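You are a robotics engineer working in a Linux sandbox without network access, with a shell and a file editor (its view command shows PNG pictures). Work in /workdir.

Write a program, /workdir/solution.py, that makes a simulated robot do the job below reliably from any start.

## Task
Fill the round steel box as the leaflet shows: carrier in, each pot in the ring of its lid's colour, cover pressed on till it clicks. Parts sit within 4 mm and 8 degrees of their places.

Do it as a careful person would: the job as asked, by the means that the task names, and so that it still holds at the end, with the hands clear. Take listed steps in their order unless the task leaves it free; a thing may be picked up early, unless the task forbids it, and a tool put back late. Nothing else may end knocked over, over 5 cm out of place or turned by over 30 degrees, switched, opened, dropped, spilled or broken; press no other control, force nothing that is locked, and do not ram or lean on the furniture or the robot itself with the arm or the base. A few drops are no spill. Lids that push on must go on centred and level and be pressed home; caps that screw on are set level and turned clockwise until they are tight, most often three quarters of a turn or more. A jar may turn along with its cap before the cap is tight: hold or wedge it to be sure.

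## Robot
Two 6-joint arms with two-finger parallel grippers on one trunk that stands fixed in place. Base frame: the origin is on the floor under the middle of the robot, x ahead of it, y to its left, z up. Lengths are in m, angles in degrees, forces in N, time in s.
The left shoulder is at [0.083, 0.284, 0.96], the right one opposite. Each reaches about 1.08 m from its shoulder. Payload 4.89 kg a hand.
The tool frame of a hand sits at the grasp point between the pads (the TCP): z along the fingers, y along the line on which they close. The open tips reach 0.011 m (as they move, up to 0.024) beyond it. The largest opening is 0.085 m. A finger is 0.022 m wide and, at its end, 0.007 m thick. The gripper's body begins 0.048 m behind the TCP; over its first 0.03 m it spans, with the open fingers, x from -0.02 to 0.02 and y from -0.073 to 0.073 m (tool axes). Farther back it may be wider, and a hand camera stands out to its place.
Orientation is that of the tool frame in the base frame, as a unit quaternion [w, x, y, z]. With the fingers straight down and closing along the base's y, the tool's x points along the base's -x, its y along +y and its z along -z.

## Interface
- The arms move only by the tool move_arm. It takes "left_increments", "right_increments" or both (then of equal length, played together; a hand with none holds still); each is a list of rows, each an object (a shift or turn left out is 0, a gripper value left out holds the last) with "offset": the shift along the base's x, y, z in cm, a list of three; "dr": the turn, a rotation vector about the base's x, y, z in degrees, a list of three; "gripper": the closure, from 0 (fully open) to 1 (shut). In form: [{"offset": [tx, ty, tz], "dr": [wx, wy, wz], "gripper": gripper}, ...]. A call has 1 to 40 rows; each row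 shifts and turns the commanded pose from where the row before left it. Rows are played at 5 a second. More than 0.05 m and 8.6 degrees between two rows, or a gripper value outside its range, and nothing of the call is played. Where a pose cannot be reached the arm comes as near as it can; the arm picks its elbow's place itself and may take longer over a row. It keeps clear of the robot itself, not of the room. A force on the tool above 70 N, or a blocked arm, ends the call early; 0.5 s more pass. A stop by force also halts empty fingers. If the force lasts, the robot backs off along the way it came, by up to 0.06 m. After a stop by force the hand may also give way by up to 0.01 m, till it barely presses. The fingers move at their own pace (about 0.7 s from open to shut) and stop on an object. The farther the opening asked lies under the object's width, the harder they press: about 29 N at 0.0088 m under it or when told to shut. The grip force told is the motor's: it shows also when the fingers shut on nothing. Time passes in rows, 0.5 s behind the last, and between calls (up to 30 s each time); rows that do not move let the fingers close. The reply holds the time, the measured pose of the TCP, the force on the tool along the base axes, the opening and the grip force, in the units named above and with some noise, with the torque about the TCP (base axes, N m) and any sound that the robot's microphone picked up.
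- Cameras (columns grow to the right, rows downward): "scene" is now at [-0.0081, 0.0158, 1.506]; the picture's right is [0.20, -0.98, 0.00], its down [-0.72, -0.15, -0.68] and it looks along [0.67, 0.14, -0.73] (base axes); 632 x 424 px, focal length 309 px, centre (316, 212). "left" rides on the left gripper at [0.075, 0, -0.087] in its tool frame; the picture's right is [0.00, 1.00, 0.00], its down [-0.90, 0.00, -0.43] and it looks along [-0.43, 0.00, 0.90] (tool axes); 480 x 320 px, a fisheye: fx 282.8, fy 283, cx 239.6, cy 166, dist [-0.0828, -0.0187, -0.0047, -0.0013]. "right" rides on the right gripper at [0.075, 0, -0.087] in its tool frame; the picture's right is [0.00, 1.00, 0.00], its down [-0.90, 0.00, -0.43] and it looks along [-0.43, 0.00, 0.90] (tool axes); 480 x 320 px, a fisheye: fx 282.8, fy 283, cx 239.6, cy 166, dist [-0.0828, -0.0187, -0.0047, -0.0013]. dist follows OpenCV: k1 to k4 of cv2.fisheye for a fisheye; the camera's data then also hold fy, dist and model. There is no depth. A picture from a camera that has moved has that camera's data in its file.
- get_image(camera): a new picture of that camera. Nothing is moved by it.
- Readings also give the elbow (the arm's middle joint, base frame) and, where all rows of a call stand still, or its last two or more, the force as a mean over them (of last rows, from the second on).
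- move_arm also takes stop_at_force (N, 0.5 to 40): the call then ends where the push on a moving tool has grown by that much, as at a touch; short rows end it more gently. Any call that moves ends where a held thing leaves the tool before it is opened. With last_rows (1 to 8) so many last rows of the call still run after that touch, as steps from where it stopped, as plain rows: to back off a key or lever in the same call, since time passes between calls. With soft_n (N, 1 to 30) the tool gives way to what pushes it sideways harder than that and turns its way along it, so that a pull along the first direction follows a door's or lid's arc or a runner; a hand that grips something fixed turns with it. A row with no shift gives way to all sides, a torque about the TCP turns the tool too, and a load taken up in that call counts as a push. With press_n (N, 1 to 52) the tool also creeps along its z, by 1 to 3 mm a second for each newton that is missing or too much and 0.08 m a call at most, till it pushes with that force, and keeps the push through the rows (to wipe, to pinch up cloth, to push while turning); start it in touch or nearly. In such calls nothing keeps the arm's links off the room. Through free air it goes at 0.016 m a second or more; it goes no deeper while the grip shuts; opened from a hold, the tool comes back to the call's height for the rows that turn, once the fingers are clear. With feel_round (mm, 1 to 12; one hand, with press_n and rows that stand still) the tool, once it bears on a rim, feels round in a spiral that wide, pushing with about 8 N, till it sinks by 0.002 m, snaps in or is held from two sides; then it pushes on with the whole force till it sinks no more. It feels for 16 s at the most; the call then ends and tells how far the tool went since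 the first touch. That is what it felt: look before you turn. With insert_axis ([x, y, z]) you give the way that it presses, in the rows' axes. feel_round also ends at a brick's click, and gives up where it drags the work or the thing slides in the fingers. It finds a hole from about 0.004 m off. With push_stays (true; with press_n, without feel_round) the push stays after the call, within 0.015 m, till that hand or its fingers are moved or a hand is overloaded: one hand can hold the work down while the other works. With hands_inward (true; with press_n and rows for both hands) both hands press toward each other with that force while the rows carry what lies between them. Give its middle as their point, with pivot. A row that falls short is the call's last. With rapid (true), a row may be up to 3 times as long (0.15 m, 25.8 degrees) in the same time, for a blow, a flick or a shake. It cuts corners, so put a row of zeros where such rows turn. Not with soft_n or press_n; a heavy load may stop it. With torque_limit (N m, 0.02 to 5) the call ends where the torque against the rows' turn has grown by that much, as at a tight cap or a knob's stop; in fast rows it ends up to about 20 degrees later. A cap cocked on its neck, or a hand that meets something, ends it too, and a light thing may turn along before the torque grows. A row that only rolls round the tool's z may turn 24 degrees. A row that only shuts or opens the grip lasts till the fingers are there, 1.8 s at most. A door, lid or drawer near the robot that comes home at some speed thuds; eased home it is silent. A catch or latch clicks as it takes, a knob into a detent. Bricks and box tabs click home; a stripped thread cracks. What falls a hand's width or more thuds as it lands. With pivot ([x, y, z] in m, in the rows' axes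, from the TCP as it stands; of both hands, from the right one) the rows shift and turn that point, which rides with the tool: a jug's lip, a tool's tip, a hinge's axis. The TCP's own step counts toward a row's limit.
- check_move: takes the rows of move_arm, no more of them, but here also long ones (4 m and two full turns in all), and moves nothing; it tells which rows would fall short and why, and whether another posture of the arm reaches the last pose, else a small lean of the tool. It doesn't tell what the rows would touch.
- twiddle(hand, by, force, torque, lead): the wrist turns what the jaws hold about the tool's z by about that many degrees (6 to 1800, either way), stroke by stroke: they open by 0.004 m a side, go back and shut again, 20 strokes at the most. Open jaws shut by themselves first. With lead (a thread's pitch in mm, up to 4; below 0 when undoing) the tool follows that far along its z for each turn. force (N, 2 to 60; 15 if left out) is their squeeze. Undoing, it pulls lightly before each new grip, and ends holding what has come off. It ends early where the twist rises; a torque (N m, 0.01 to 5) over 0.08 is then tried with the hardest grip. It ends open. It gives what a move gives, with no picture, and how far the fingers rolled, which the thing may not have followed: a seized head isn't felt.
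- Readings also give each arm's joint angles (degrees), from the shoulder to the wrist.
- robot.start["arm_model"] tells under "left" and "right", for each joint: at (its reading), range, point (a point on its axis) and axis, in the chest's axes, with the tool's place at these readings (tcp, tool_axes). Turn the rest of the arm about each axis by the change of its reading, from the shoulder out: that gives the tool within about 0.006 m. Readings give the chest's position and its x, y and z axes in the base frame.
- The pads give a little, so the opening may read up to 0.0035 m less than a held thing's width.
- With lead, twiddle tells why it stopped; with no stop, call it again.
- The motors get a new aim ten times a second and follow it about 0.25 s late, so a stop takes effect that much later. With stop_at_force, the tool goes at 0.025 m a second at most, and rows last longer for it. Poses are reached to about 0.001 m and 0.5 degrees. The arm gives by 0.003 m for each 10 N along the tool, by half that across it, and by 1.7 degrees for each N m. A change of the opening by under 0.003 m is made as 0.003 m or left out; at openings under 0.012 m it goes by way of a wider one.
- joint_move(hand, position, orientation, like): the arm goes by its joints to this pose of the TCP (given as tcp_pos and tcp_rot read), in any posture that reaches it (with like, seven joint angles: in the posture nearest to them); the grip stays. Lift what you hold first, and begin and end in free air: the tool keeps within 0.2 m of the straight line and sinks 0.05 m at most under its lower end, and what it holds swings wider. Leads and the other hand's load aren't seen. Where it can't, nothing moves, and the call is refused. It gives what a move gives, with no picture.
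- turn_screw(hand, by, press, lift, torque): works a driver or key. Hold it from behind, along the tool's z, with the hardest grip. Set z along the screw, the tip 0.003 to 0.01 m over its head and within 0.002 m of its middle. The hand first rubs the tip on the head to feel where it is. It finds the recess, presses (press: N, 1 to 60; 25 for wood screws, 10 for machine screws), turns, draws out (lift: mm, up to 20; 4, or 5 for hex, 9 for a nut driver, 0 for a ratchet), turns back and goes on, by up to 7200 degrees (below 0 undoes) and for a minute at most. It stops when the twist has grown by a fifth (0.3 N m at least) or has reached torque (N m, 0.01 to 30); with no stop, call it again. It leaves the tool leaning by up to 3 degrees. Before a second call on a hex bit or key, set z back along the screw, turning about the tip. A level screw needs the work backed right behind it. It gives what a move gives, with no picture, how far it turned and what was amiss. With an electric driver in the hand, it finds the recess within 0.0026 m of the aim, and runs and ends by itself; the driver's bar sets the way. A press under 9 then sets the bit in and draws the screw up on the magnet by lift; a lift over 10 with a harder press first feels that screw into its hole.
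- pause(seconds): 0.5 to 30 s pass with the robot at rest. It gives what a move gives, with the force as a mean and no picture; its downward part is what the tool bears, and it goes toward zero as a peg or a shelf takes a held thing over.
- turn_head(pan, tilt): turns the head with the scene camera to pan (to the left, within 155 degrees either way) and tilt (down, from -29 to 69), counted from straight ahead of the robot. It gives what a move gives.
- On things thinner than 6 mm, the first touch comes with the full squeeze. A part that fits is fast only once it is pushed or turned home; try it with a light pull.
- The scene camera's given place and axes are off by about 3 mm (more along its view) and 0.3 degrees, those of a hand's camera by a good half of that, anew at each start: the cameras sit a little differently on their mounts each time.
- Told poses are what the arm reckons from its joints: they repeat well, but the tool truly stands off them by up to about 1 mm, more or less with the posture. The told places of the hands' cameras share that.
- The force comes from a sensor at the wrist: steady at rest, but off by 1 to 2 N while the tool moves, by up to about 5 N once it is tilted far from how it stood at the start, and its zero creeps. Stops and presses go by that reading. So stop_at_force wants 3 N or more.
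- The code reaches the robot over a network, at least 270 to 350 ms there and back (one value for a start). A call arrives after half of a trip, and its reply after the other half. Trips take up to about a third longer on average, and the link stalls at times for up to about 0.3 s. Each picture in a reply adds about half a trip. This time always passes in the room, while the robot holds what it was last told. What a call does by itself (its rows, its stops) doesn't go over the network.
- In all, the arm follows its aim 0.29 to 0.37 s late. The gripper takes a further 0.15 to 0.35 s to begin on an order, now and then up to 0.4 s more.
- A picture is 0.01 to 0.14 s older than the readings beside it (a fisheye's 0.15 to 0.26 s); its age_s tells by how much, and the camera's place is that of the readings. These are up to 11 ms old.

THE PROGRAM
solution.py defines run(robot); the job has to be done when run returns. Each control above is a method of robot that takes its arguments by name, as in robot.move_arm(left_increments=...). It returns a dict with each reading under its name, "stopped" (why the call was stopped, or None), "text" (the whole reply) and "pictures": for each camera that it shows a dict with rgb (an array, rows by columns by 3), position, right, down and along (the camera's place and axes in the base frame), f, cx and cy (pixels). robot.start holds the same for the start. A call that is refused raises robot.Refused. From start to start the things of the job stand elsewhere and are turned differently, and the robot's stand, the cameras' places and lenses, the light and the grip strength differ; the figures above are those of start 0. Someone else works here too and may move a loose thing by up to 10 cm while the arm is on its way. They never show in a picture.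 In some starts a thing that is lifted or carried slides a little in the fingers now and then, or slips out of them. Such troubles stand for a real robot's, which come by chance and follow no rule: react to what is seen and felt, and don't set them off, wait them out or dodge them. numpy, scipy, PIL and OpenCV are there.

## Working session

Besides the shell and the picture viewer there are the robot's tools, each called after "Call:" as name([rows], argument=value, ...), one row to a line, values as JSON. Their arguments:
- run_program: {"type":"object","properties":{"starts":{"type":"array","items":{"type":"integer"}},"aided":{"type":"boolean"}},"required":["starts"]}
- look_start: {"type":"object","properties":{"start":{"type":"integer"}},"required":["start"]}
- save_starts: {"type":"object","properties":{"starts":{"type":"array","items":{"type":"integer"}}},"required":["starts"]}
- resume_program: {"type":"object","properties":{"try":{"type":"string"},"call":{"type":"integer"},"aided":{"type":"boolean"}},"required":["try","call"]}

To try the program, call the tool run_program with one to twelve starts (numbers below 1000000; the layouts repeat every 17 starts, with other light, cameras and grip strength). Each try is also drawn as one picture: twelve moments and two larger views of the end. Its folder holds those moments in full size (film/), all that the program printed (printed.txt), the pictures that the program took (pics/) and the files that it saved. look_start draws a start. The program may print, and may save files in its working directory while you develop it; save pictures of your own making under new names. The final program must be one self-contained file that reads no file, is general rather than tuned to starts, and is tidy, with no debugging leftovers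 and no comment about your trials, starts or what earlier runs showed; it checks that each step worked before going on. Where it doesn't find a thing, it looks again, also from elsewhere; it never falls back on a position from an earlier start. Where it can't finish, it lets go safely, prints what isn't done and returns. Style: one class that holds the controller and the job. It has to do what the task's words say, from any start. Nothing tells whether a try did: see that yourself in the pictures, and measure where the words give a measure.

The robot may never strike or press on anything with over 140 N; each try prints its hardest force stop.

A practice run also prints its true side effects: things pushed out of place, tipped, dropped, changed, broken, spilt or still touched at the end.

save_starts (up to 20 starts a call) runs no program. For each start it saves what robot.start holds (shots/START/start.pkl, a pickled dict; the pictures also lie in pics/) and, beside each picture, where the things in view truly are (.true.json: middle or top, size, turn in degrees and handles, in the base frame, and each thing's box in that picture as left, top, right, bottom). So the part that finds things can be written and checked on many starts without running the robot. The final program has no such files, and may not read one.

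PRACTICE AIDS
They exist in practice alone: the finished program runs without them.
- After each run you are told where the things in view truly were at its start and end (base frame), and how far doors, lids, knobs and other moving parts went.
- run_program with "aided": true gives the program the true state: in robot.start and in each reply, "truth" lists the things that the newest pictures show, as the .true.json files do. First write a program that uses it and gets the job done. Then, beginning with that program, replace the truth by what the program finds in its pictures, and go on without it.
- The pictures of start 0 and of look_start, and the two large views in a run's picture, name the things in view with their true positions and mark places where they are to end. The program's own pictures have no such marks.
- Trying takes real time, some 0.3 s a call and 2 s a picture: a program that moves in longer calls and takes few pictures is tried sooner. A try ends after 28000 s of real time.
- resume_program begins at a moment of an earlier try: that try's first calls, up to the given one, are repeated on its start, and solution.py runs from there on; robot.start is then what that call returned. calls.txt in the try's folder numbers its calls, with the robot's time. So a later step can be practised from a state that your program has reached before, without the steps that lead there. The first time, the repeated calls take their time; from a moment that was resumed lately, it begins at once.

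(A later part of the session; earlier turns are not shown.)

Call:
run_program(starts=[100,101,102,103,104,105,106,107,108,109])

```text
start 100: the program ran to its end; ended at 483 s after 246 calls; force stops 0; side effects: none; picture: runs/019_start100/film.png
truly, at the start (base frame, m): round steel box middle [0.858, 0.2, 0.757], turned -45.0 degrees; pot carrier middle [0.711, 0.347, 0.772], turned -25.0 degrees; almond pot middle [0.758, 0.076, 0.769], turned 168.0 degrees; cashew pot middle [0.552, 0.253, 0.769], turned 150.0 degrees; pistachio pot middle [0.812, 0.011, 0.769], turned -61.0 degrees; turmeric pot middle [0.86, -0.052, 0.769], turned 49.0 degrees; cardamom pot middle [0.893, -0.139, 0.769], turned 137.0 degrees; saffron pot middle [0.617, 0.203, 0.769], turned 66.0 degrees; clear cover middle [1.004, 0.054, 0.774], turned -42.0 degrees
truly, at the end (base frame, m): round steel box middle [0.858, 0.2, 0.757], turned -45.0 degrees; pot carrier middle [0.858, 0.199, 0.776], turned -45.0 degrees; almond pot middle [0.912, 0.185, 0.773], turned 80.0 degrees; cashew pot middle [0.898, 0.238, 0.773], turned 122.0 degrees; pistachio pot middle [0.844, 0.253, 0.773], turned -37.0 degrees; turmeric pot middle [0.804, 0.214, 0.773], turned 98.0 degrees; cardamom pot middle [0.819, 0.16, 0.773], turned -173.0 degrees; saffron pot middle [0.872, 0.145, 0.773], turned 144.0 degrees; clear cover middle [0.858, 0.2, 0.802], turned 11.0 degrees
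truly, parts that move: red gift box left inner wall turns from 90 (shut) to 0 (open) degrees: 0 at the start, 0 to 0 on the way, 0 at the end; red gift box left wall top turns from 90 (shut) to 0 (open) degrees: 0 at the start, 0 to 0 on the way, 0 at the end; red gift box left front ear turns from 90 (shut) to 0 (open) degrees: -0 at the start, -0 to -0 on the way, -0 at the end; red gift box left outer wall turns from 90 (shut) to 0 (open) degrees: -0 at the start, -0 to -0 on the way, -0 at the end; red gift box left back ear turns from 90 (shut) to 0 (open) degrees: 0 at the start, 0 to 0 on the way, 0 at the end; red gift box front wall turns from 90 (shut) to 0 (open) degrees: 0 at the start, 0 to 0 on the way, 0 at the end; red gift box left lid wing turns from 90 (shut) to 0 (open) degrees: 0 at the start, 0 to 0 on the way, 0 at the end
Trouble: red slipped out of the fingers.
Trouble: cover is no longer where it was.
Trouble: cover slipped out of the fingers.
The box is filled and its cover is on.

start 101: the program ran to its end; ended at 369 s after 191 calls; force stops 0; side effects: none; picture: runs/019_start101/film.png
truly, at the start (base frame, m): round steel box middle [0.716, 0.059, 0.757], turned -45.0 degrees; pot carrier middle [0.551, 0.205, 0.772], turned -20.0 degrees; almond pot middle [0.592, -0.041, 0.769], turned -114.0 degrees; cashew pot middle [0.532, -0.088, 0.769], turned -141.0 degrees; pistachio pot middle [0.655, -0.149, 0.769], turned 8.0 degrees; turmeric pot middle [0.355, 0.057, 0.769], turned 115.0 degrees; cardamom pot middle [0.717, -0.19, 0.769], turned 134.0 degrees; saffron pot middle [0.501, 0.019, 0.769], turned 94.0 degrees; clear cover middle [0.843, -0.103, 0.774], turned -45.0 degrees; leaflet middle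 [0.889, 0.218, 0.873], turned -45.0 degrees; red gift box left front ear middle [0.94, -0.439, 0.741], turned to -0.0 degrees (shut 90.0, open 0.0); red gift box left inner wall middle [0.941, -0.315, 0.741], turned to 0.0 degrees (shut 90.0, open 0.0); red gift box left wall top middle [0.967, -0.341, 0.741], turned to 0.0 degrees (shut 90.0, open 0.0); red gift box left outer wall middle [0.994, -0.367, 0.741], turned to -0.0 degrees (shut 90.0, open 0.0)
truly, at the end (base frame, m): round steel box middle [0.716, 0.059, 0.757], turned -45.0 degrees; pot carrier middle [0.717, 0.058, 0.776], turned -45.0 degrees; almond pot middle [0.771, 0.043, 0.773], turned 166.0 degrees; cashew pot middle [0.757, 0.097, 0.773], turned -161.0 degrees; pistachio pot middle [0.702, 0.111, 0.773], turned 2.0 degrees; turmeric pot middle [0.663, 0.073, 0.773], turned 130.0 degrees; cardamom pot middle [0.678, 0.018, 0.773], turned 119.0 degrees; saffron pot middle [0.731, 0.004, 0.773], turned 129.0 degrees; clear cover middle [0.716, 0.059, 0.802], turned -45.0 degrees
truly, parts that move: red gift box left front ear turns from 90 (shut) to 0 (open) degrees: -0 at the start, -0 to -0 on the way, -0 at the end; red gift box left inner wall turns from 90 (shut) to 0 (open) degrees: 0 at the start, 0 to 0 on the way, 0 at the end; red gift box left wall top turns from 90 (shut) to 0 (open) degrees: 0 at the start, 0 to 0 on the way, 0 at the end; red gift box left outer wall turns from 90 (shut) to 0 (open) degrees: -0 at the start, -0 to -0 on the way, -0 at the end; red gift box left back ear turns from 90 (shut) to 0 (open) degrees: 0 at the start, 0 to 0 on the way, 0 at the end; red gift box left lid wing turns from 90 (shut) to 0 (open) degrees: 0 at the start, 0 to 0 on the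 way, 0 at the end
The box is filled and its cover is on.

start 102: the program ran to its end; ended at 425 s after 226 calls; force stops 0; side effects: none; picture: runs/019_start102/film.png
truly, at the start (base frame, m): round steel box middle [0.787, 0.2, 0.757], turned -45.0 degrees; pot carrier middle [0.602, 0.333, 0.772], turned -30.0 degrees; almond pot middle [0.625, 0.072, 0.769], turned 166.0 degrees; cashew pot middle [0.67, -0.006, 0.769], turned -170.0 degrees; pistachio pot middle [0.828, -0.081, 0.769], turned 144.0 degrees; turmeric pot middle [0.489, 0.199, 0.769], turned -80.0 degrees; cardamom pot middle [0.881, -0.146, 0.769], turned 161.0 degrees; saffron pot middle [0.733, 0.032, 0.769], turned -135.0 degrees; clear cover middle [0.933, 0.047, 0.774], turned -49.0 degrees; leaflet middle [0.951, 0.364, 0.873], turned -46.0 degrees
truly, at the end (base frame, m): round steel box middle [0.787, 0.2, 0.757], turned -45.0 degrees; pot carrier middle [0.788, 0.2, 0.776], turned -44.0 degrees; almond pot middle [0.842, 0.185, 0.773], turned 87.0 degrees; cashew pot middle [0.827, 0.24, 0.773], turned 166.0 degrees; pistachio pot middle [0.773, 0.254, 0.773], turned 111.0 degrees; turmeric pot middle [0.734, 0.213, 0.773], turned -69.0 degrees; cardamom pot middle [0.749, 0.16, 0.773], turned 142.0 degrees; saffron pot middle [0.803, 0.146, 0.773], turned -104.0 degrees; clear cover middle [0.787, 0.2, 0.802], turned -13.0 degrees
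truly, parts that move: red gift box left inner wall turns from 90 (shut) to 0 (open) degrees: 0 at the start, 0 to 0 on the way, 0 at the end; red gift box left wall top turns from 90 (shut) to 0 (open) degrees: 0 at the start, 0 to 0 on the way, 0 at the end; red gift box left outer wall turns from 90 (shut) to 0 (open) degrees: -0 at the start, -0 to -0 on the way, -0 at the end; red gift box left front ear turns from 90 (shut) to 0 (open) degrees: -0 at the start, -0 to -0 on the way, -0 at the end; red gift box left back ear turns from 90 (shut) to 0 (open) degrees: 0 at the start, 0 to 0 on the way, 0 at the end; red gift box left lid wing turns from 90 (shut) to 0 (open) degrees: 0 at the start, 0 to 0 on the way, 0 at the end; red gift box front wall turns from 90 (shut) to 0 (open) degrees: 0 at the start, 0 to 0 on the way, 0 at the end
Trouble: carrier slipped out of the fingers.
The box is filled and its cover is on.

start 103: the program ran to its end; ended at 340 s after 181 calls; force stops 0; side effects: none; picture: runs/019_start103/film.png
truly, at the start (base frame, m): round steel box middle [0.681, 0.165, 0.757], turned -45.0 degrees; pot carrier middle [0.527, 0.313, 0.772], turned -24.0 degrees; almond pot middle [0.558, -0.025, 0.769], turned -76.0 degrees; cashew pot middle [0.374, 0.237, 0.769], turned 8.0 degrees; pistachio pot middle [0.637, 0.009, 0.769], turned -140.0 degrees; turmeric pot middle [0.453, 0.096, 0.769], turned -103.0 degrees; cardamom pot middle [0.672, -0.08, 0.769], turned 6.0 degrees; saffron pot middle [0.327, 0.163, 0.769], turned -9.0 degrees; clear cover middle [0.823, -0.006, 0.774], turned -45.0 degrees; leaflet middle [0.833, 0.344, 0.873], turned -44.0 degrees; red gift box left inner wall middle [0.906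, -0.209, 0.741], turned to 0.0 degrees (shut 90.0, open 0.0); red gift box left wall top middle [0.932, -0.235, 0.741], turned to 0.0 degrees (shut 90.0, open 0.0); red gift box left front ear middle [0.904, -0.333, 0.741], turned to -0.0 degrees (shut 90.0, open 0.0); red gift box left outer wall middle [0.958, -0.261, 0.741], turned to -0.0 degrees (shut 90.0, open 0.0)
truly, at the end (base frame, m): round steel box middle [0.681, 0.165, 0.757], turned -45.0 degrees; pot carrier middle [0.681, 0.164, 0.776], turned -45.0 degrees; almond pot middle [0.735, 0.15, 0.773], turned -160.0 degrees; cashew pot middle [0.721, 0.203, 0.773], turned -17.0 degrees; pistachio pot middle [0.666, 0.218, 0.773], turned -100.0 degrees; turmeric pot middle [0.627, 0.179, 0.773], turned -92.0 degrees; cardamom pot middle [0.641, 0.124, 0.773], turned -14.0 degrees; saffron pot middle [0.695, 0.111, 0.773], turned 27.0 degrees; clear cover middle [0.681, 0.165, 0.802], turned -50.0 degrees
truly, parts that move: red gift box left inner wall turns from 90 (shut) to 0 (open) degrees: 0 at the start, 0 to 0 on the way, 0 at the end; red gift box left wall top turns from 90 (shut) to 0 (open) degrees: 0 at the start, 0 to 0 on the way, 0 at the end; red gift box left front ear turns from 90 (shut) to 0 (open) degrees: -0 at the start, -0 to -0 on the way, -0 at the end; red gift box left outer wall turns from 90 (shut) to 0 (open) degrees: -0 at the start, -0 to -0 on the way, -0 at the end; red gift box left back ear turns from 90 (shut) to 0 (open) degrees: 0 at the start, 0 to 0 on the way, 0 at the end; red gift box left lid wing turns from 90 (shut) to 0 (open) degrees: 0 at the start, 0 to 0 on the way, 0 at the end
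The box is filled and its cover is on.

start 104: the program ran to its end; ended at 379 s after 200 calls; force stops 0; side effects: none; picture: runs/019_start104/film.png
truly, at the start (base frame, m): round steel box middle [0.681, 0.165, 0.757], turned -45.0 degrees; pot carrier middle [0.534, 0.312, 0.772], turned -25.0 degrees; almond pot middle [0.625, 0.016, 0.769], turned 150.0 degrees; cashew pot middle [0.383, 0.171, 0.769], turned 83.0 degrees; pistachio pot middle [0.748, -0.116, 0.769], turned -63.0 degrees; turmeric pot middle [0.439, 0.106, 0.769], turned -65.0 degrees; cardamom pot middle [0.786, -0.185, 0.769], turned 20.0 degrees; saffron pot middle [0.553, 0.074, 0.769], turned -158.0 degrees; clear cover middle [0.834, 0.012, 0.774], turned -45.0 degrees; leaflet middle [0.854, 0.314, 0.873], turned -46.0 degrees; red gift box left inner wall middle [0.906, -0.209, 0.741], turned to 0.0 degrees (shut 90.0, open 0.0); red gift box left wall top middle [0.932, -0.235, 0.741], turned to 0.0 degrees (shut 90.0, open 0.0); red gift box left front ear middle [0.904, -0.333, 0.741], turned to -0.0 degrees (shut 90.0, open 0.0)
truly, at the end (base frame, m): round steel box middle [0.681, 0.165, 0.757], turned -45.0 degrees; pot carrier middle [0.682, 0.165, 0.776], turned -44.0 degrees; almond pot middle [0.736, 0.15, 0.773], turned 66.0 degrees; cashew pot middle [0.721, 0.205, 0.773], turned 58.0 degrees; pistachio pot middle [0.667, 0.219, 0.773], turned -30.0 degrees; turmeric pot middle [0.627, 0.179, 0.773], turned -55.0 degrees; cardamom pot middle [0.643, 0.124, 0.773], turned -5.0 degrees; saffron pot middle [0.697, 0.111, 0.773], turned -127.0 degrees; clear cover middle [0.681, 0.165, 0.802], turned -45.0 degrees
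truly, parts that move: red gift box left inner wall turns from 90 (shut) to 0 (open) degrees: 0 at the start, 0 to 0 on the way, 0 at the end; red gift box left wall top turns from 90 (shut) to 0 (open) degrees: 0 at the start, 0 to 0 on the way, 0 at the end; red gift box left front ear turns from 90 (shut) to 0 (open) degrees: -0 at the start, -0 to -0 on the way, -0 at the end; red gift box left outer wall turns from 90 (shut) to 0 (open) degrees: -0 at the start, -0 to -0 on the way, -0 at the end; red gift box left back ear turns from 90 (shut) to 0 (open) degrees: 0 at the start, 0 to 0 on the way, 0 at the end; red gift box left lid wing turns from 90 (shut) to 0 (open) degrees: 0 at the start, 0 to 0 on the way, 0 at the end; red gift box front wall turns from 90 (shut) to 0 (open) degrees: 0 at the start, 0 to 0 on the way, 0 at the end
Trouble: green is no longer where it was.
The box is filled and its cover is on.

start 105: the program ran to its end; ended at 333 s after 181 calls; force stops 0; side effects: none; picture: runs/019_start105/film.png
truly, at the start (base frame, m): round steel box middle [0.836, 0.215, 0.757], turned -50.0 degrees; pot carrier middle [0.679, 0.381, 0.772], turned -24.0 degrees; almond pot middle [0.745, -0.007, 0.769], turned -57.0 degrees; cashew pot middle [0.503, 0.26, 0.769], turned 96.0 degrees; pistachio pot middle [0.839, -0.057, 0.769], turned 47.0 degrees; turmeric pot middle [0.604, 0.202, 0.769], turned 91.0 degrees; cardamom pot middle [0.882, -0.111, 0.769], turned -51.0 degrees; saffron pot middle [0.677, 0.138, 0.769], turned -102.0 degrees; clear cover middle [0.978, 0.009, 0.774], turned -45.0 degrees
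truly, at the end (base frame, m): round steel box middle [0.836, 0.215, 0.757], turned -50.0 degrees; pot carrier middle [0.836, 0.214, 0.776], turned -45.0 degrees; almond pot middle [0.89, 0.2, 0.773], turned -143.0 degrees; cashew pot middle [0.876, 0.254, 0.773], turned 71.0 degrees; pistachio pot middle [0.822, 0.269, 0.773], turned 27.0 degrees; turmeric pot middle [0.782, 0.23, 0.773], turned 105.0 degrees; cardamom pot middle [0.797, 0.176, 0.773], turned -11.0 degrees; saffron pot middle [0.85, 0.161, 0.773], turned -68.0 degrees; clear cover middle [0.836, 0.215, 0.802], turned 0.0 degrees
truly, parts that move: red gift box left inner wall turns from 90 (shut) to 0 (open) degrees: 0 at the start, 0 to 0 on the way, 0 at the end; red gift box left wall top turns from 90 (shut) to 0 (open) degrees: 0 at the start, 0 to 0 on the way, 0 at the end; red gift box left front ear turns from 90 (shut) to 0 (open) degrees: -0 at the start, -0 to -0 on the way, -0 at the end; red gift box left outer wall turns from 90 (shut) to 0 (open) degrees: -0 at the start, -0 to -0 on the way, -0 at the end; red gift box left back ear turns from 90 (shut) to 0 (open) degrees: 0 at the start, 0 to 0 on the way, 0 at the end; red gift box front wall turns from 90 (shut) to 0 (open) degrees: 0 at the start, 0 to 0 on the way, 0 at the end; red gift box left lid wing turns from 90 (shut) to 0 (open) degrees: 0 at the start, 0 to 0 on the way, 0 at the end
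The box is filled and its cover is on.

start 106: the program ran to its end; ended at 325 s after 181 calls; force stops 0; side effects: none; picture: runs/019_start106/film.png
truly, at the start (base frame, m): round steel box middle [0.645, 0.12, 0.757], turned -46.0 degrees; pot carrier middle [0.496, 0.285, 0.772], turned -19.0 degrees; almond pot middle [0.538, -0.053, 0.769], turned -41.0 degrees; cashew pot middle [0.314, 0.174, 0.769], turned -73.0 degrees; pistachio pot middle [0.617, -0.091, 0.769], turned -98.0 degrees; turmeric pot middle [0.428, 0.105, 0.769], turned 179.0 degrees; cardamom pot middle [0.685, -0.164, 0.769], turned 102.0 degrees; saffron pot middle [0.466, 0.001, 0.769], turned 9.0 degrees; clear cover middle [0.795, -0.033, 0.774], turned -41.0 degrees; leaflet middle [0.814, 0.298, 0.873], turned -45.0 degrees
truly, at the end (base frame, m): round steel box middle [0.645, 0.12, 0.757], turned -46.0 degrees; pot carrier middle [0.645, 0.12, 0.776], turned -45.0 degrees; almond pot middle [0.7, 0.106, 0.773], turned -121.0 degrees; cashew pot middle [0.684, 0.16, 0.773], turned -93.0 degrees; pistachio pot middle [0.63, 0.175, 0.773], turned -62.0 degrees; turmeric pot middle [0.591, 0.134, 0.773], turned -171.0 degrees; cardamom pot middle [0.606, 0.08, 0.773], turned 78.0 degrees; saffron pot middle [0.661, 0.066, 0.773], turned 40.0 degrees; clear cover middle [0.645, 0.12, 0.802], turned -40.0 degrees
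truly, parts that move: red gift box left inner wall turns from 90 (shut) to 0 (open) degrees: 0 at the start, 0 to 0 on the way, 0 at the end; red gift box left wall top turns from 90 (shut) to 0 (open) degrees: 0 at the start, 0 to 0 on the way, 0 at the end; red gift box left outer wall turns from 90 (shut) to 0 (open) degrees: -0 at the start, -0 to -0 on the way, -0 at the end; red gift box left front ear turns from 90 (shut) to 0 (open) degrees: -0 at the start, -0 to -0 on the way, -0 at the end; red gift box left back ear turns from 90 (shut) to 0 (open) degrees: 0 at the start, 0 to 0 on the way, 0 at the end; red gift box left lid wing turns from 90 (shut) to 0 (open) degrees: 0 at the start, 0 to 0 on the way, 0 at the end
The box is filled and its cover is on.

start 107: the program ran to its end; ended at 378 s after 194 calls; force stops 0; side effects: none; picture: runs/019_start107/film.png
truly, at the start (base frame, m): round steel box middle [0.799, 0.2, 0.757], turned -45.0 degrees; pot carrier middle [0.612, 0.341, 0.772], turned -22.0 degrees; almond pot middle [0.849, -0.067, 0.769], turned 47.0 degrees; cashew pot middle [0.465, 0.248, 0.769], turned 72.0 degrees; pistachio pot middle [0.733, 0.036, 0.769], turned -89.0 degrees; turmeric pot middle [0.649, 0.124, 0.769], turned 40.0 degrees; cardamom pot middle [0.875, -0.155, 0.769], turned -30.0 degrees; saffron pot middle [0.752, -0.067, 0.769], turned -126.0 degrees; clear cover middle [0.94, 0.047, 0.774], turned -45.0 degrees
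truly, at the end (base frame, m): round steel box middle [0.799, 0.2, 0.757], turned -45.0 degrees; pot carrier middle [0.8, 0.199, 0.776], turned -45.0 degrees; almond pot middle [0.854, 0.185, 0.773], turned -9.0 degrees; cashew pot middle [0.839, 0.239, 0.773], turned 48.0 degrees; pistachio pot middle [0.785, 0.253, 0.773], turned -52.0 degrees; turmeric pot middle [0.746, 0.214, 0.773], turned 51.0 degrees; cardamom pot middle [0.761, 0.159, 0.773], turned -50.0 degrees; saffron pot middle [0.815, 0.146, 0.773], turned -92.0 degrees; clear cover middle [0.799, 0.2, 0.802], turned 1.0 degrees
truly, parts that move: red gift box left inner wall turns from 90 (shut) to 0 (open) degrees: 0 at the start, 0 to 0 on the way, 0 at the end; red gift box left wall top turns from 90 (shut) to 0 (open) degrees: 0 at the start, 0 to 0 on the way, 0 at the end; red gift box left outer wall turns from 90 (shut) to 0 (open) degrees: -0 at the start, -0 to -0 on the way, -0 at the end; red gift box left front ear turns from 90 (shut) to 0 (open) degrees: -0 at the start, -0 to -0 on the way, -0 at the end; red gift box left back ear turns from 90 (shut) to 0 (open) degrees: 0 at the start, 0 to 0 on the way, 0 at the end; red gift box left lid wing turns from 90 (shut) to 0 (open) degrees: 0 at the start, 0 to 0 on the way, 0 at the end; red gift box front wall turns from 90 (shut) to 0 (open) degrees: 0 at the start, 0 to 0 on the way, 0 at the end
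The box is filled and its cover is on.

start 108: the program ran to its end; ended at 380 s after 191 calls; force stops 0; side effects: none; picture: runs/019_start108/film.png
truly, at the start (base frame, m): round steel box middle [0.696, 0.1, 0.757], turned -49.0 degrees; pot carrier middle [0.512, 0.235, 0.772], turned -25.0 degrees; almond pot middle [0.583, -0.076, 0.769], turned 29.0 degrees; cashew pot middle [0.388, 0.121, 0.769], turned -111.0 degrees; pistachio pot middle [0.704, -0.152, 0.769], turned -38.0 degrees; turmeric pot middle [0.448, 0.057, 0.769], turned -165.0 degrees; cardamom pot middle [0.74, -0.25, 0.769], turned -165.0 degrees; saffron pot middle [0.531, -0.022, 0.769], turned -46.0 degrees; clear cover middle [0.82, -0.074, 0.774], turned -45.0 degrees; red gift box left inner wall middle [0.906, -0.28, 0.741], turned to 0.0 degrees (shut 90.0, open 0.0); red gift box left front ear middle [0.904, -0.404, 0.741], turned to -0.0 degrees (shut 90.0, open 0.0); red gift box left wall top middle [0.932, -0.306, 0.741], turned to 0.0 degrees (shut 90.0, open 0.0); leaflet middle [0.85, 0.263, 0.873], turned -45.0 degrees; red gift box left outer wall middle [0.958, -0.332, 0.741], turned to -0.0 degrees (shut 90.0, open 0.0); red gift box front wall middle [0.981, -0.482, 0.741], turned to 0.0 degrees (shut 90.0, open 0.0)
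truly, at the end (base frame, m): round steel box middle [0.696, 0.1, 0.757], turned -49.0 degrees; pot carrier middle [0.696, 0.1, 0.776], turned -46.0 degrees; almond pot middle [0.751, 0.084, 0.773], turned -16.0 degrees; cashew pot middle [0.736, 0.139, 0.773], turned -131.0 degrees; pistachio pot middle [0.683, 0.155, 0.773], turned 2.0 degrees; turmeric pot middle [0.643, 0.116, 0.773], turned -151.0 degrees; cardamom pot middle [0.656, 0.061, 0.773], turned 180.0 degrees; saffron pot middle [0.71, 0.046, 0.773], turned -12.0 degrees; clear cover middle [0.696, 0.1, 0.802], turned -42.0 degrees
truly, parts that move: red gift box left inner wall turns from 90 (shut) to 0 (open) degrees: 0 at the start, 0 to 0 on the way, 0 at the end; red gift box left front ear turns from 90 (shut) to 0 (open) degrees: -0 at the start, -0 to -0 on the way, -0 at the end; red gift box left wall top turns from 90 (shut) to 0 (open) degrees: 0 at the start, 0 to 0 on the way, 0 at the end; red gift box left outer wall turns from 90 (shut) to 0 (open) degrees: -0 at the start, -0 to -0 on the way, -0 at the end; red gift box front wall turns from 90 (shut) to 0 (open) degrees: 0 at the start, 0 to 0 on the way, 0 at the end; red gift box left back ear turns from 90 (shut) to 0 (open) degrees: 0 at the start, 0 to 0 on the way, 0 at the end; red gift box left lid wing turns from 90 (shut) to 0 (open) degrees: 0 at the start, 0 to 0 on the way, 0 at the end
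The box is filled and its cover is on.

start 109: the program ran to its end; ended at 437 s after 223 calls; force stops 0; side effects: none; picture: runs/019_start109/film.png
truly, at the start (base frame, m): round steel box middle [0.858, 0.13, 0.757], turned -45.0 degrees; pot carrier middle [0.7, 0.255, 0.772], turned -140.0 degrees; almond pot middle [0.816, -0.117, 0.769], turned 18.0 degrees; cashew pot middle [0.542, 0.204, 0.769], turned 28.0 degrees; pistachio pot middle [0.564, 0.117, 0.769], turned 122.0 degrees; turmeric pot middle [0.736, 0.019, 0.769], turned -1.0 degrees; cardamom pot middle [0.635, 0.053, 0.769], turned -8.0 degrees; saffron pot middle [0.887, -0.183, 0.769], turned 34.0 degrees; clear cover middle [1.003, -0.028, 0.774], turned -38.0 degrees; leaflet middle [0.978, 0.33, 0.873], turned -42.0 degrees
truly, at the end (base frame, m): round steel box middle [0.858, 0.129, 0.757], turned -45.0 degrees; pot carrier middle [0.858, 0.129, 0.776], turned -45.0 degrees; almond pot middle [0.912, 0.114, 0.773], turned -31.0 degrees; cashew pot middle [0.898, 0.169, 0.773], turned 6.0 degrees; pistachio pot middle [0.843, 0.183, 0.773], turned 157.0 degrees; turmeric pot middle [0.804, 0.142, 0.773], turned 10.0 degrees; cardamom pot middle [0.819, 0.089, 0.773], turned -27.0 degrees; saffron pot middle [0.873, 0.075, 0.773], turned 49.0 degrees; clear cover middle [0.858, 0.129, 0.802], turned -53.0 degrees
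truly, parts that move: red gift box left inner wall turns from 90 (shut) to 0 (open) degrees: 0 at the start, 0 to 0 on the way, 0 at the end; red gift box left wall top turns from 90 (shut) to 0 (open) degrees: 0 at the start, 0 to 0 on the way, 0 at the end; red gift box left front ear turns from 90 (shut) to 0 (open) degrees: -0 at the start, -0 to -0 on the way, -0 at the end; red gift box left outer wall turns from 90 (shut) to 0 (open) degrees: -0 at the start, -0 to -0 on the way, -0 at the end; red gift box left back ear turns from 90 (shut) to 0 (open) degrees: 0 at the start, 0 to 0 on the way, 0 at the end; red gift box front wall turns from 90 (shut) to 0 (open) degrees: 0 at the start, 0 to 0 on the way, 0 at the end; red gift box left lid wing turns from 90 (shut) to 0 (open) degrees: 0 at the start, 0 to 0 on the way, 0 at the end
Trouble: white slipped out of the fingers.
The box is filled and its cover is on.
```

```bash
cd /workdir; cp solution.py dev/final_v1.py; cat > dev/ends.py <<'E'
import sys,glob,cv2,numpy as np
ims=[]
for r in sorted(glob.glob(f'/workdir/runs/{sys.argv[1]}*')):
    f=sorted(glob.glob(r+'/pics/*.png'))[-1]; im=cv2.imread(f)[30:290,110:370].copy()
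    cv2.putText(im,r.split('start')[1],(4,16),0,.55,(0,255,255),2); ims.append(im)
c=5 if len(ims)<=10 else 6
while len(ims)%c: ims.append(0*ims[0])
cv2.imwrite('/workdir/m0.png',np.vstack([np.hstack(ims[i:i+c]) for i in range(0,len(ims),c)]))
E
python dev/ends.py 019; ls runs/019_start100
```

```text
calls.txt
film
film.png
pics
printed.txt
solution.py
```

View /workdir/m0.png

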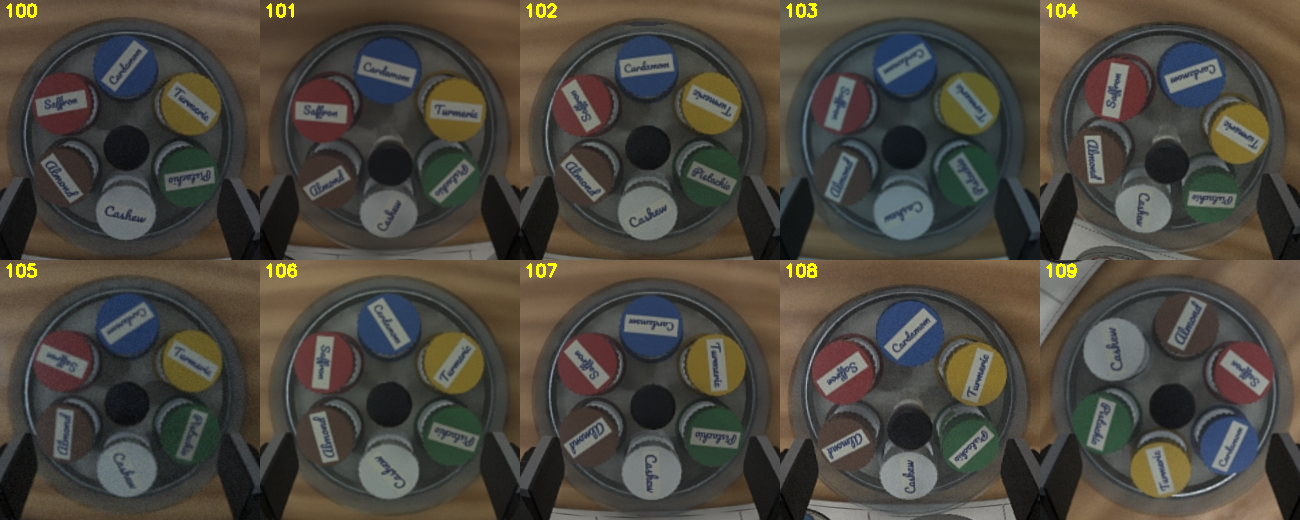

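```bash
cd /workdir && cmp solution.py dev/final_v1.py && cmp solution.py dev/main.py && wc solution.py && python -m py_compile solution.py && grep -n -i -E "open\(|truth|aided|pickle|imwrite|\.save|start ?[0-9]|trial|debug" solution.py; ls; ls runs 2>/dev/null | tail -5
```

```text
 1260  8116 66057 solution.py
__pycache__
dev
m0.png
m1.png
m2.png
m3.png
pics
runs
shots
solution.py
start0
019_start105
019_start106
019_start107
019_start108
019_start109
```

```bash
cd /workdir && sed -n 1,420p solution.py
```

```text
"""Fill the round steel box as the leaflet shows: carrier, six pots, cover.

Every part is round, so it is found by fitting its circles to the edges in a picture.
Poses are 4x4 matrices in the base frame; a part's frame sits at the middle of its foot, z up.
Lengths are in m, angles in degrees, forces in N.
"""
from contextlib import suppress
from functools import partial
from itertools import product
from types import SimpleNamespace

import cv2
import numpy as np
from numpy.linalg import inv, norm
from scipy import ndimage
from scipy.spatial.transform import Rotation

UP = np.array([0.0, 0.0, 1.0])
HANDS = ('left', 'right')
USUAL_TABLE_HEIGHT = 0.74

# The rings in the leaflet's order of filling, with their angles; white lies toward the leaflet.
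RINGS = {'green': 150, 'white': 90, 'brown': 30, 'red': -30, 'blue': -90, 'yellow': -150}
ORDER = ('carrier', *RINGS, 'cover')
# The share of red, green and blue that each colour takes out of white.
DYES = {'green': (0.73, 0.47, 0.65), 'white': (0.04, 0.03, 0.0), 'brown': (0.54, 0.69, 0.77),
        'red': (0.30, 0.74, 0.73), 'blue': (0.77, 0.60, 0.27), 'yellow': (0.09, 0.26, 0.79)}
RING_PITCH, PLATE_HEIGHT, BOX_FLOOR, COVER_SEAT = 0.056, 0.0205, 0.0038, 0.028
HOVER = 0.07


# ---------------------------------------------------------------- geometry

def unit(angle):
    """Level unit vector(s) at this heading."""
    a = np.radians(angle)
    return np.stack([np.cos(a), np.sin(a), 0 * a], -1)


def heading(vector):
    return np.degrees(np.arctan2(vector[..., 1], vector[..., 0]))


def wrap(angle):
    return (angle + 180) % 360 - 180


def turned(vector):
    """Rotation matrix of a rotation vector."""
    return cv2.Rodrigues(np.radians(np.asarray(vector, float)))[0]


def turn_between(a, b):
    """Rotation vector that takes the axes of pose a to those of pose b."""
    return Rotation.from_matrix(b[..., :3, :3] @ a[:3, :3].T).as_rotvec(degrees=True)


def frame(origin, axes=np.eye(3)):
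    """Pose(s) from origin(s) and axes."""
    origin, axes = np.asarray(origin, float), np.asarray(axes, float)
    pose = np.zeros(np.broadcast_shapes(origin.shape[:-1], axes.shape[:-2]) + (4, 4))
    pose[..., :3, :3], pose[..., :3, 3], pose[..., 3, 3] = axes, origin, 1
    return pose


def apply(pose, points):
    return points @ pose[:3, :3].T + pose[:3, 3]


def raised(pose, height):
    return frame(height * UP) @ pose


def apart(a, b):
    """Level distance between two poses."""
    return norm(a[..., :2, 3] - b[..., :2, 3], axis=-1)


def lean(pose):
    """Angle between a part's axis and the vertical."""
    return np.degrees(np.arccos(np.clip(pose[2, 2], -1, 1)))


def spun(pose, angle):
    """The pose turned about its own axis."""
    return pose @ frame([0, 0, 0], turned([0, 0, angle]))


def nudged(pose, change, pivot):
    """The pose shifted and turned (three values each) about the point pivot over its foot."""
    about = apply(pose, pivot * UP)
    return frame(about + change[:3], turned(change[3:6])) @ frame(-about) @ pose


def levelled(pose):
    """The pose turned upright by the shortest way."""
    axis = np.cross(pose[:3, 2], UP)
    return frame(pose[:3, 3], turned(axis / (norm(axis) + 1e-12) * lean(pose)) @ pose[:3, :3])


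def tool_axes(yaw, tilt=0.0, roll=0.0):
    """Fingers down with the camera on the side away from yaw; a tilt below 0 brings it on top."""
    angles = np.stack(np.broadcast_arrays(yaw, np.negative(tilt), roll), -1)
    return Rotation.from_euler('ZYX', angles, degrees=True).as_matrix() * [-1, 1, -1]


# ---------------------------------------------------------------- arm and hand

CAMERA_MOUNT = frame([0.075, 0, -0.087], turned([0, -25.5, 0]) @ turned([0, 0, 90]))


def posture(hand, tools):
    """The arm's stretch, its last joint's angle and the middle of its wrist at these tool poses."""
    side = 1 if hand == 'left' else -1
    shoulder = np.array([0.06, 0.42 * side, 0.96])
    fingers, front = tools[..., :3, 2], -tools[..., :3, 0]
    wrist = tools[..., :3, 3] - 0.242 * fingers - shoulder
    span = np.maximum(norm(wrist[..., :2], axis=-1), 0.135)
    plane = heading(wrist) + side * np.degrees(np.arcsin(0.134 / span))
    link = np.cross(fingers, unit(plane + 90))
    bend = norm(link, axis=-1)
    link /= bend[..., None] + 1e-12
    joint = wrist - 0.1 * link
    stretch = np.hypot((joint * unit(plane)).sum(-1), joint[..., 2])
    roll = np.degrees(np.arctan2((np.cross(front, link) * fingers).sum(-1), (link * front).sum(-1)))
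    reachable = (stretch < 0.803) & (span > 0.27) & (np.abs(roll) < 168) & (bend > 0.4)
    return SimpleNamespace(reachable=reachable, yaw=plane + roll, wrist=joint + shoulder)


def tool_path(hand, start, end, shares):
    """Tool poses between two, turning the way round that the last joint allows."""
    angles = []
    for pose in (start, end):
        yaw, pitch, roll = Rotation.from_matrix(pose[:3, :3] * [-1, 1, -1]).as_euler('ZYX', degrees=True)
        near = posture(hand, pose).yaw
        angles.append(np.array([near + wrap(yaw - near), -pitch, roll]))
    shares = np.asarray(shares)[:, None]
    between = angles[0] + shares * (angles[1] - angles[0])
    return frame(start[:3, 3] + shares * (end - start)[:3, 3], tool_axes(*between.T))


def parking_pose(hand):
    return frame([0.38, 0.42 if hand == 'left' else -0.42, 1.05], tool_axes(0))


def way_out(tools):
    """The steepest way up on which the open fingers pass a part; it rises by 1."""
    across = tools[..., :3, 1]
    way = UP - across[..., 2:] * across
    return way / np.maximum(way[..., 2:], 0.5)


def tip_length(opening):
    """How far the fingertips reach beyond the TCP."""
    return np.interp(opening, [0, 0.025, 0.047, 0.06, 0.075, 0.085], [0.024, 0.0235, 0.0215, 0.019, 0.015, 0.011])


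def hand_spheres(opening):
    """Rows of x, y, z, radius that fill out the hand, in the tool frame."""
    y, tip = opening / 2, tip_length(opening)
    finger = [(-0.007, y + 0.004, tip - 0.004, 0.0045), (0.007, y + 0.004, tip - 0.004, 0.0045),
              (-0.005, y + 0.007, tip - 0.022, 0.008), (0.005, y + 0.007, tip - 0.022, 0.008),
              (0, y + 0.014, tip - 0.045, 0.014), (0, 0.05, -0.068, 0.024)]
    body = [(0.075, 0, -0.095, 0.028), (0, 0, -0.075, 0.027), (0, 0, -0.115, 0.045), (0, 0, -0.17, 0.05),
            (0, 0, -0.242, 0.065)]
    return np.vstack([finger, np.multiply(finger, [1, -1, 1, 1]), body])


def finger_corners(tool, opening, holding):
    """Corner points of the pads and links, as far as they hide something from the hand's camera."""
    y, tip = opening / 2, tip_length(opening)
    pad = [(y, tip + 0.001), (y + 0.008, tip + 0.001), (y + 0.015, tip - 0.022), (y, tip - 0.04)]
    link = [(y + 0.002, tip - 0.04), (y + 0.024, tip - 0.038), (0.052 + 0.4 * y, -0.06), (0.012, -0.06)]
    return [apply(tool, np.array([(x, side * v, z) for v, z in corners for x in (0.002 if holding else -depth, depth)]))
            for side in (-1, 1) for corners, depth in ((pad, 0.012), (link, 0.016))]


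# ---------------------------------------------------------------- the parts

def arc(eye, radius, height, layer, count, sign=1, low=-np.inf, high=np.inf, centre=(0, 0, 0)):
    """Points of a level circle where its side faces the eye by a slope between low and high.

    The picture layer rises outward across the circle, or inward with sign -1.
    """
    out = unit(np.arange(count) * 360 / count)
    points = centre + radius * out + height * UP
    facing = ((eye - points) * out).sum(1) / (eye[2] - height + 1e-9)
    keep = (facing > low) & (facing < high)
    return SimpleNamespace(points=points[keep], along=sign * np.cross(UP, out[keep]), layer=layer)


def flanks(eye, radius, bottom, top):
    """Points of the two straight outlines of a cylinder; the more end-on it is seen, the fewer."""
    off_axis = max(norm(eye[:2]), radius)
    count = int(700 * (top - bottom) * np.clip(2 * off_axis / norm(eye - top * UP) - 1, 0, 1))
    out = unit(heading(eye) + np.array([-1, 1]) * np.degrees(np.arccos(radius / off_axis)))
    points = (radius * out + np.linspace(bottom, top, count)[:, None, None] * UP).reshape(-1, 3)
    return SimpleNamespace(points=points, along=np.tile(UP, (len(points), 1)), layer='tone')


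def box_edges(eye):
    return [arc(eye, 0.0942, 0.0264, 'warm', 120, low=-0.6), arc(eye, 0.0904, 0.033, 'warm', 120, high=-0.6),
            arc(eye, 0.088, 0.034, 'tone', 60)]


def carrier_edges(eye):
    rings = [arc(eye, 0.0274, PLATE_HEIGHT, 'pale', 36, centre=RING_PITCH * unit(angle))
             for colour, angle in RINGS.items() if colour != 'white']
    return [arc(eye, 0.0851, PLATE_HEIGHT, 'pale', 108, sign=-1, high=0.2)] + rings


def pot_edges(eye):
    over_lid = np.append(eye[:2], max(eye[2], 0.05))
    return [arc(eye, 0.0229, 0.0573, 'tone', 72, high=0), arc(over_lid, 0.0231, 0.0418, 'tone', 60, low=0.05),
            arc(eye, 0.0225, 0.0008, 'tone', 48, low=0.1), flanks(eye, 0.0232, 0.043, 0.056),
            flanks(eye, 0.0225, 0.003, 0.039)]


def cover_edges(eye):
    return [arc(eye, 0.0139, 0.066, 'light', 48, high=0.1), arc(eye, 0.0901, 0.0432, 'tone', 90, high=0),
            arc(eye, 0.0938, 0, 'tone', 90, low=0), arc(eye, 0.0904, 0, 'warm', 90, sign=-1, high=0),
            arc(eye, 0.0929, 0.006, 'warm', 60, high=0)]


# solids: inner radius, outer radius, bottom, top; grip: the TCP's height over the foot;
# entry: the foot's height over its place from which the last, guarded stretch begins.
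PARTS = {
    'box': SimpleNamespace(edges=box_edges, solids=[(0.088, 0.094, 0, 0.034), (0, 0.09, 0, 0.004)]),
    'carrier': SimpleNamespace(edges=carrier_edges, solids=[(0, 0.085, 0.016, 0.021), (0, 0.011, 0.02, 0.064)],
                               grip=0.065, width=0.022, wide=0.06, release=0.05, entry=0.036),
    'cover': SimpleNamespace(edges=cover_edges, solids=[(0, 0.093, 0, 0.046), (0, 0.014, 0.046, 0.069)],
                             grip=0.0745, width=0.0275, wide=0.06, release=0.05, entry=0.016),
    **dict.fromkeys(RINGS, SimpleNamespace(edges=pot_edges, solids=[(0, 0.0235, 0, 0.058)],
                                           grip=0.054, width=0.047, wide=0.068, release=0.055, entry=0.028)),
}
LID_TOP = np.array([(x, y, 58) for x in range(-20, 21) for y in range(-20, 21) if np.hypot(x, y) < 20.5]) / 1000


def solid_corners(pose, solid):
    """Points on the two rims of one of a part's solids."""
    _, radius, bottom, top = solid
    ring = (radius + 0.001) * unit(np.arange(0, 360, 15))
    return apply(pose, np.vstack([ring + bottom * UP, ring + top * UP]))


def lowest(name, pose):
    """The height of a part's lowest point."""
    return solid_corners(pose, (0, PARTS[name].solids[0][1], 0, PARTS[name].solids[0][3]))[:, 2].min()


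def side_grip(name, tilts, wide):
    """Tool poses that grip a part across its top, in its frame: a row for each tilt, all the way round."""
    part = PARTS[name]
    yaw, tilt = (a.ravel() for a in np.meshgrid(np.arange(0, 360, 5), tilts))
    axes = tool_axes(yaw, tilt)
    poses = frame(part.grip * UP - 0.012 * axes[:, :, 2] * [1, 1, 0], axes).reshape(len(tilts), -1, 4, 4)
    return SimpleNamespace(poses=poses, width=part.width, wide=wide, release=part.release)


def foot_grip(grip):
    """A pot's side grip made from the other end."""
    poses = frame(0.06 * UP, turned([180, 0, 0])) @ grip.poses
    return SimpleNamespace(poses=poses, width=0.045, wide=grip.wide, release=grip.release)


def end_grip():
    """Tool poses that grip a lying pot between its lid and its foot."""
    out = unit(np.arange(0, 360, 5))
    poses = [frame(0.029 * UP + 0.008 * out, np.stack([np.cross(out, way), way + 0 * out, -out], -1))
             for way in (UP, -UP)]
    return SimpleNamespace(poses=np.array(poses), width=0.058, wide=0.072, release=0.068)


# ---------------------------------------------------------------- pictures

def camera_pose(picture):
    axes = np.transpose([picture[key] for key in ('right', 'down', 'along')])
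    return frame(picture['position'], Rotation.from_matrix(axes).as_matrix())


def make_view(picture, pose):
    """A picture ready for measuring: its colours, the slopes of its layers and the camera."""
    rgb = picture['rgb'].astype(np.float32)
    rgb = cv2.GaussianBlur(rgb / max(np.percentile(rgb.max(2), 80), 1), (0, 0), 0.7)
    r, g, b = cv2.split(rgb)
    grey = (r + g + b) / 3
    gain = 1 / (cv2.GaussianBlur(grey, (0, 0), 8)[..., None] + 0.15)
    layers = {'tone': (np.dstack([grey, r - g, (r + g) / 2 - b]), gain), 'light': (grey[..., None], gain),
              'pale': (rgb.min(2, keepdims=True), gain), 'warm': (((r - b) / (r + b + 0.2))[..., None], 2)}
    return SimpleNamespace(
        rgb=rgb, pose=pose, clear=np.pad(np.ones(np.subtract(grey.shape, 6), np.float32), 3),
        slopes={name: [np.gradient(layer, axis=k) * by for k in (1, 0)] for name, (layer, by) in layers.items()},
        focal=np.array([picture['f'], picture.get('fy', picture['f'])]),
        centre=np.array([picture['cx'], picture['cy']]),
        fisheye=picture['dist'] if picture.get('model') == 'fisheye' else None)


def pixels(view, points):
    """Pixel places of points given in the camera's frame."""
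    xy, z = points[..., :2], points[..., 2:]
    if view.fisheye is None:
        return view.centre + view.focal * xy / np.maximum(z, 1e-3)
    r = norm(xy, axis=-1, keepdims=True) + 1e-12
    angle = np.minimum(np.arctan2(r, z), 1.3)
    return view.centre + view.focal * xy / r * angle * np.polyval([*view.fisheye[::-1], 1], angle ** 2)


def project(view, points):
    return pixels(view, apply(inv(view.pose), points))


def sample(image, uv):
    """The image's channels at these pixel places; 0 outside of it."""
    flat = uv.reshape(-1, 2).astype(np.float32)
    grid = np.pad(flat, ((0, 256 - len(flat) % 256), (0, 0))).reshape(-1, 256, 2)
    values = cv2.remap(image, grid, None, cv2.INTER_LINEAR).reshape(grid.size // 2, -1)
    return values[:len(flat)].reshape(*uv.shape[:-1], values.shape[1])


def in_sight(view, uv):
    return sample(view.clear, uv)[..., 0] > 0.99


def masked(view, hulls):
    """The view without what these convex bodies hide."""
    clear = view.clear.copy()
    for corners in hulls:
        uv = np.clip(project(view, corners), -3000, 3000)
        cv2.fillConvexPoly(clear, cv2.convexHull(np.round(uv).astype(np.int32)), 0)
    return SimpleNamespace(**{**vars(view), 'clear': clear})


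def contrast(layer, slope):
    """A change of tone counts either way; the other layers have to rise."""
    return norm(slope, axis=-1) if layer == 'tone' else slope[..., 0]


def find_edges(view, relative, contour, reach):
    """For each point of a contour in sight: the picture's edge across it, its normal and strength."""
    uv = pixels(view, apply(relative, contour.points))
    along = pixels(view, apply(relative, contour.points + 1e-4 * contour.along)) - uv
    normal = along[:, ::-1] * [-1, 1] / (norm(along, axis=1, keepdims=True) + 1e-12)
    seen = in_sight(view, uv)
    uv, normal = uv[seen], normal[seen]
    steps = np.arange(-reach - 0.5, reach + 0.51, 0.5)
    du, dv = (sample(slope, uv[:, None] + steps[:, None] * normal[:, None]) for slope in view.slopes[contour.layer])
    profile = contrast(contour.layer, du * normal[:, None, :1] + dv * normal[:, None, 1:])
    before, here, after = profile[:, :-2], profile[:, 1:-1], profile[:, 2:]
    peaks = np.where((here >= before) & (here > after), here * (1 - 0.5 * (steps[1:-1] / reach) ** 2), 0)
    best = np.arange(len(uv)), peaks.argmax(1)
    bend = np.minimum(before[best] - 2 * here[best] + after[best], -1e-9)
    shift = steps[1 + best[1]] + 0.25 * np.clip((before[best] - after[best]) / bend, -1, 1)
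    return contour.points[seen], uv + shift[:, None] * normal, normal, np.clip(peaks[best] / 0.04, 0, 1)


def refine(views, edges, pose, spread, reaches=(5, 3, 2, 2), pivot=0.0):
    """Fit a part's edges to the views, and tell which share of them then lies on a picture's edge.

    spread says how far the part may be off in x, y, z and in the turns about them (round the
    point pivot over its foot); six more values do the same for the camera on its mount.
    """
    spread = np.pad(np.array(spread, float), (0, 12 - len(spread)))
    free = np.eye(12)[spread > 0] * spread

    def poses(x):
        change = x @ free
        return nudged(pose, change, pivot), frame(change[6:9], turned(change[9:]))

    def relatives(x):
        part, mount = poses(x)
        return [inv(view.pose @ mount) @ part for view in views]

    def misses(x):
        return np.concatenate([((pixels(view, apply(relative, points)) - uv) * normal).sum(1)
                               for view, relative, (points, uv, normal, _) in zip(views, relatives(x), found)])

    x = np.zeros(len(free))
    for reach in reaches:
        found = []
        for view, relative in zip(views, relatives(x)):
            pieces = [find_edges(view, relative, contour, reach) for contour in edges(inv(relative)[:3, 3])]
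            found.append([np.concatenate(column) for column in zip(*pieces)])
        strength = np.concatenate([columns[3] for columns in found])
        miss, step = misses(x), np.zeros(len(x))
        slope = np.array([misses(x + 1e-3 * e) - miss for e in np.eye(len(x))]).T / 1e-3
        for scale in reach / np.array([2, 3, 4, 4]):
            weight = strength / (1 + ((miss + slope @ step) / scale) ** 2) ** 2
            step = -np.linalg.solve(slope.T * weight @ slope + np.eye(len(x)), slope.T @ (weight * miss) + x)
        x += step
    hits = strength * (np.abs(misses(x)) < 0.9)
    part, mount = poses(x)
    return SimpleNamespace(pose=part, mount=mount, share=hits.sum() / max(len(hits), 1), count=len(hits))


def top_slopes(view, layer, centre, cells, step):
    """A layer's slopes along x and y on a level grid round centre, and where the grid is in sight."""
    line = np.arange(-cells, cells + 1) * step
    uv = project(view, centre + np.dstack([*np.meshgrid(line, line), np.zeros((len(line), len(line)))]))
    du, dv = (sample(slope, uv) for slope in view.slopes[layer])
    clear = sample(view.clear, uv)
    ways = [np.gradient(uv, axis=axis).astype(np.float32) for axis in (1, 0)]
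    return [(du * d[..., :1] + dv * d[..., 1:]) * clear / (norm(d, axis=-1, keepdims=True) + 1e-6)
            for d in ways] + [clear[..., 0]]


def candidates(view, edges, pose, half, step, most):
    """The level shifts of a pose, up to half either way, at which its edges get the most votes."""
    eye, cells = view.pose[:3, 3], int(half / step)
    contours = [contour for contour in edges(apply(inv(pose), eye)) if len(contour.points)]
    votes = seen = np.zeros((2 * cells + 1, 2 * cells + 1), np.float32)
    for contour in contours:
        rays = apply(pose, np.array([contour.points, contour.points + 1e-3 * contour.along])) - eye
        depth = rays[0, :, 2].mean()
        points, ahead = (eye + rays * depth / np.minimum(rays[..., 2:], -0.01))[..., :2]
        ways = (ahead - points) / (norm(ahead - points, axis=1, keepdims=True) + 1e-12)
        shifts = np.clip(np.round((points - pose[:2, 3]) / step), -150, 150).astype(int)
        border = np.abs(shifts).max()
        centre = np.append(pose[:2, 3], eye[2] + depth)
        dx, dy, clear = top_slopes(view, contour.layer, centre, cells + border, step)
        for (i, j), (c, s) in zip(shifts + border, ways.astype(np.float32)):
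```

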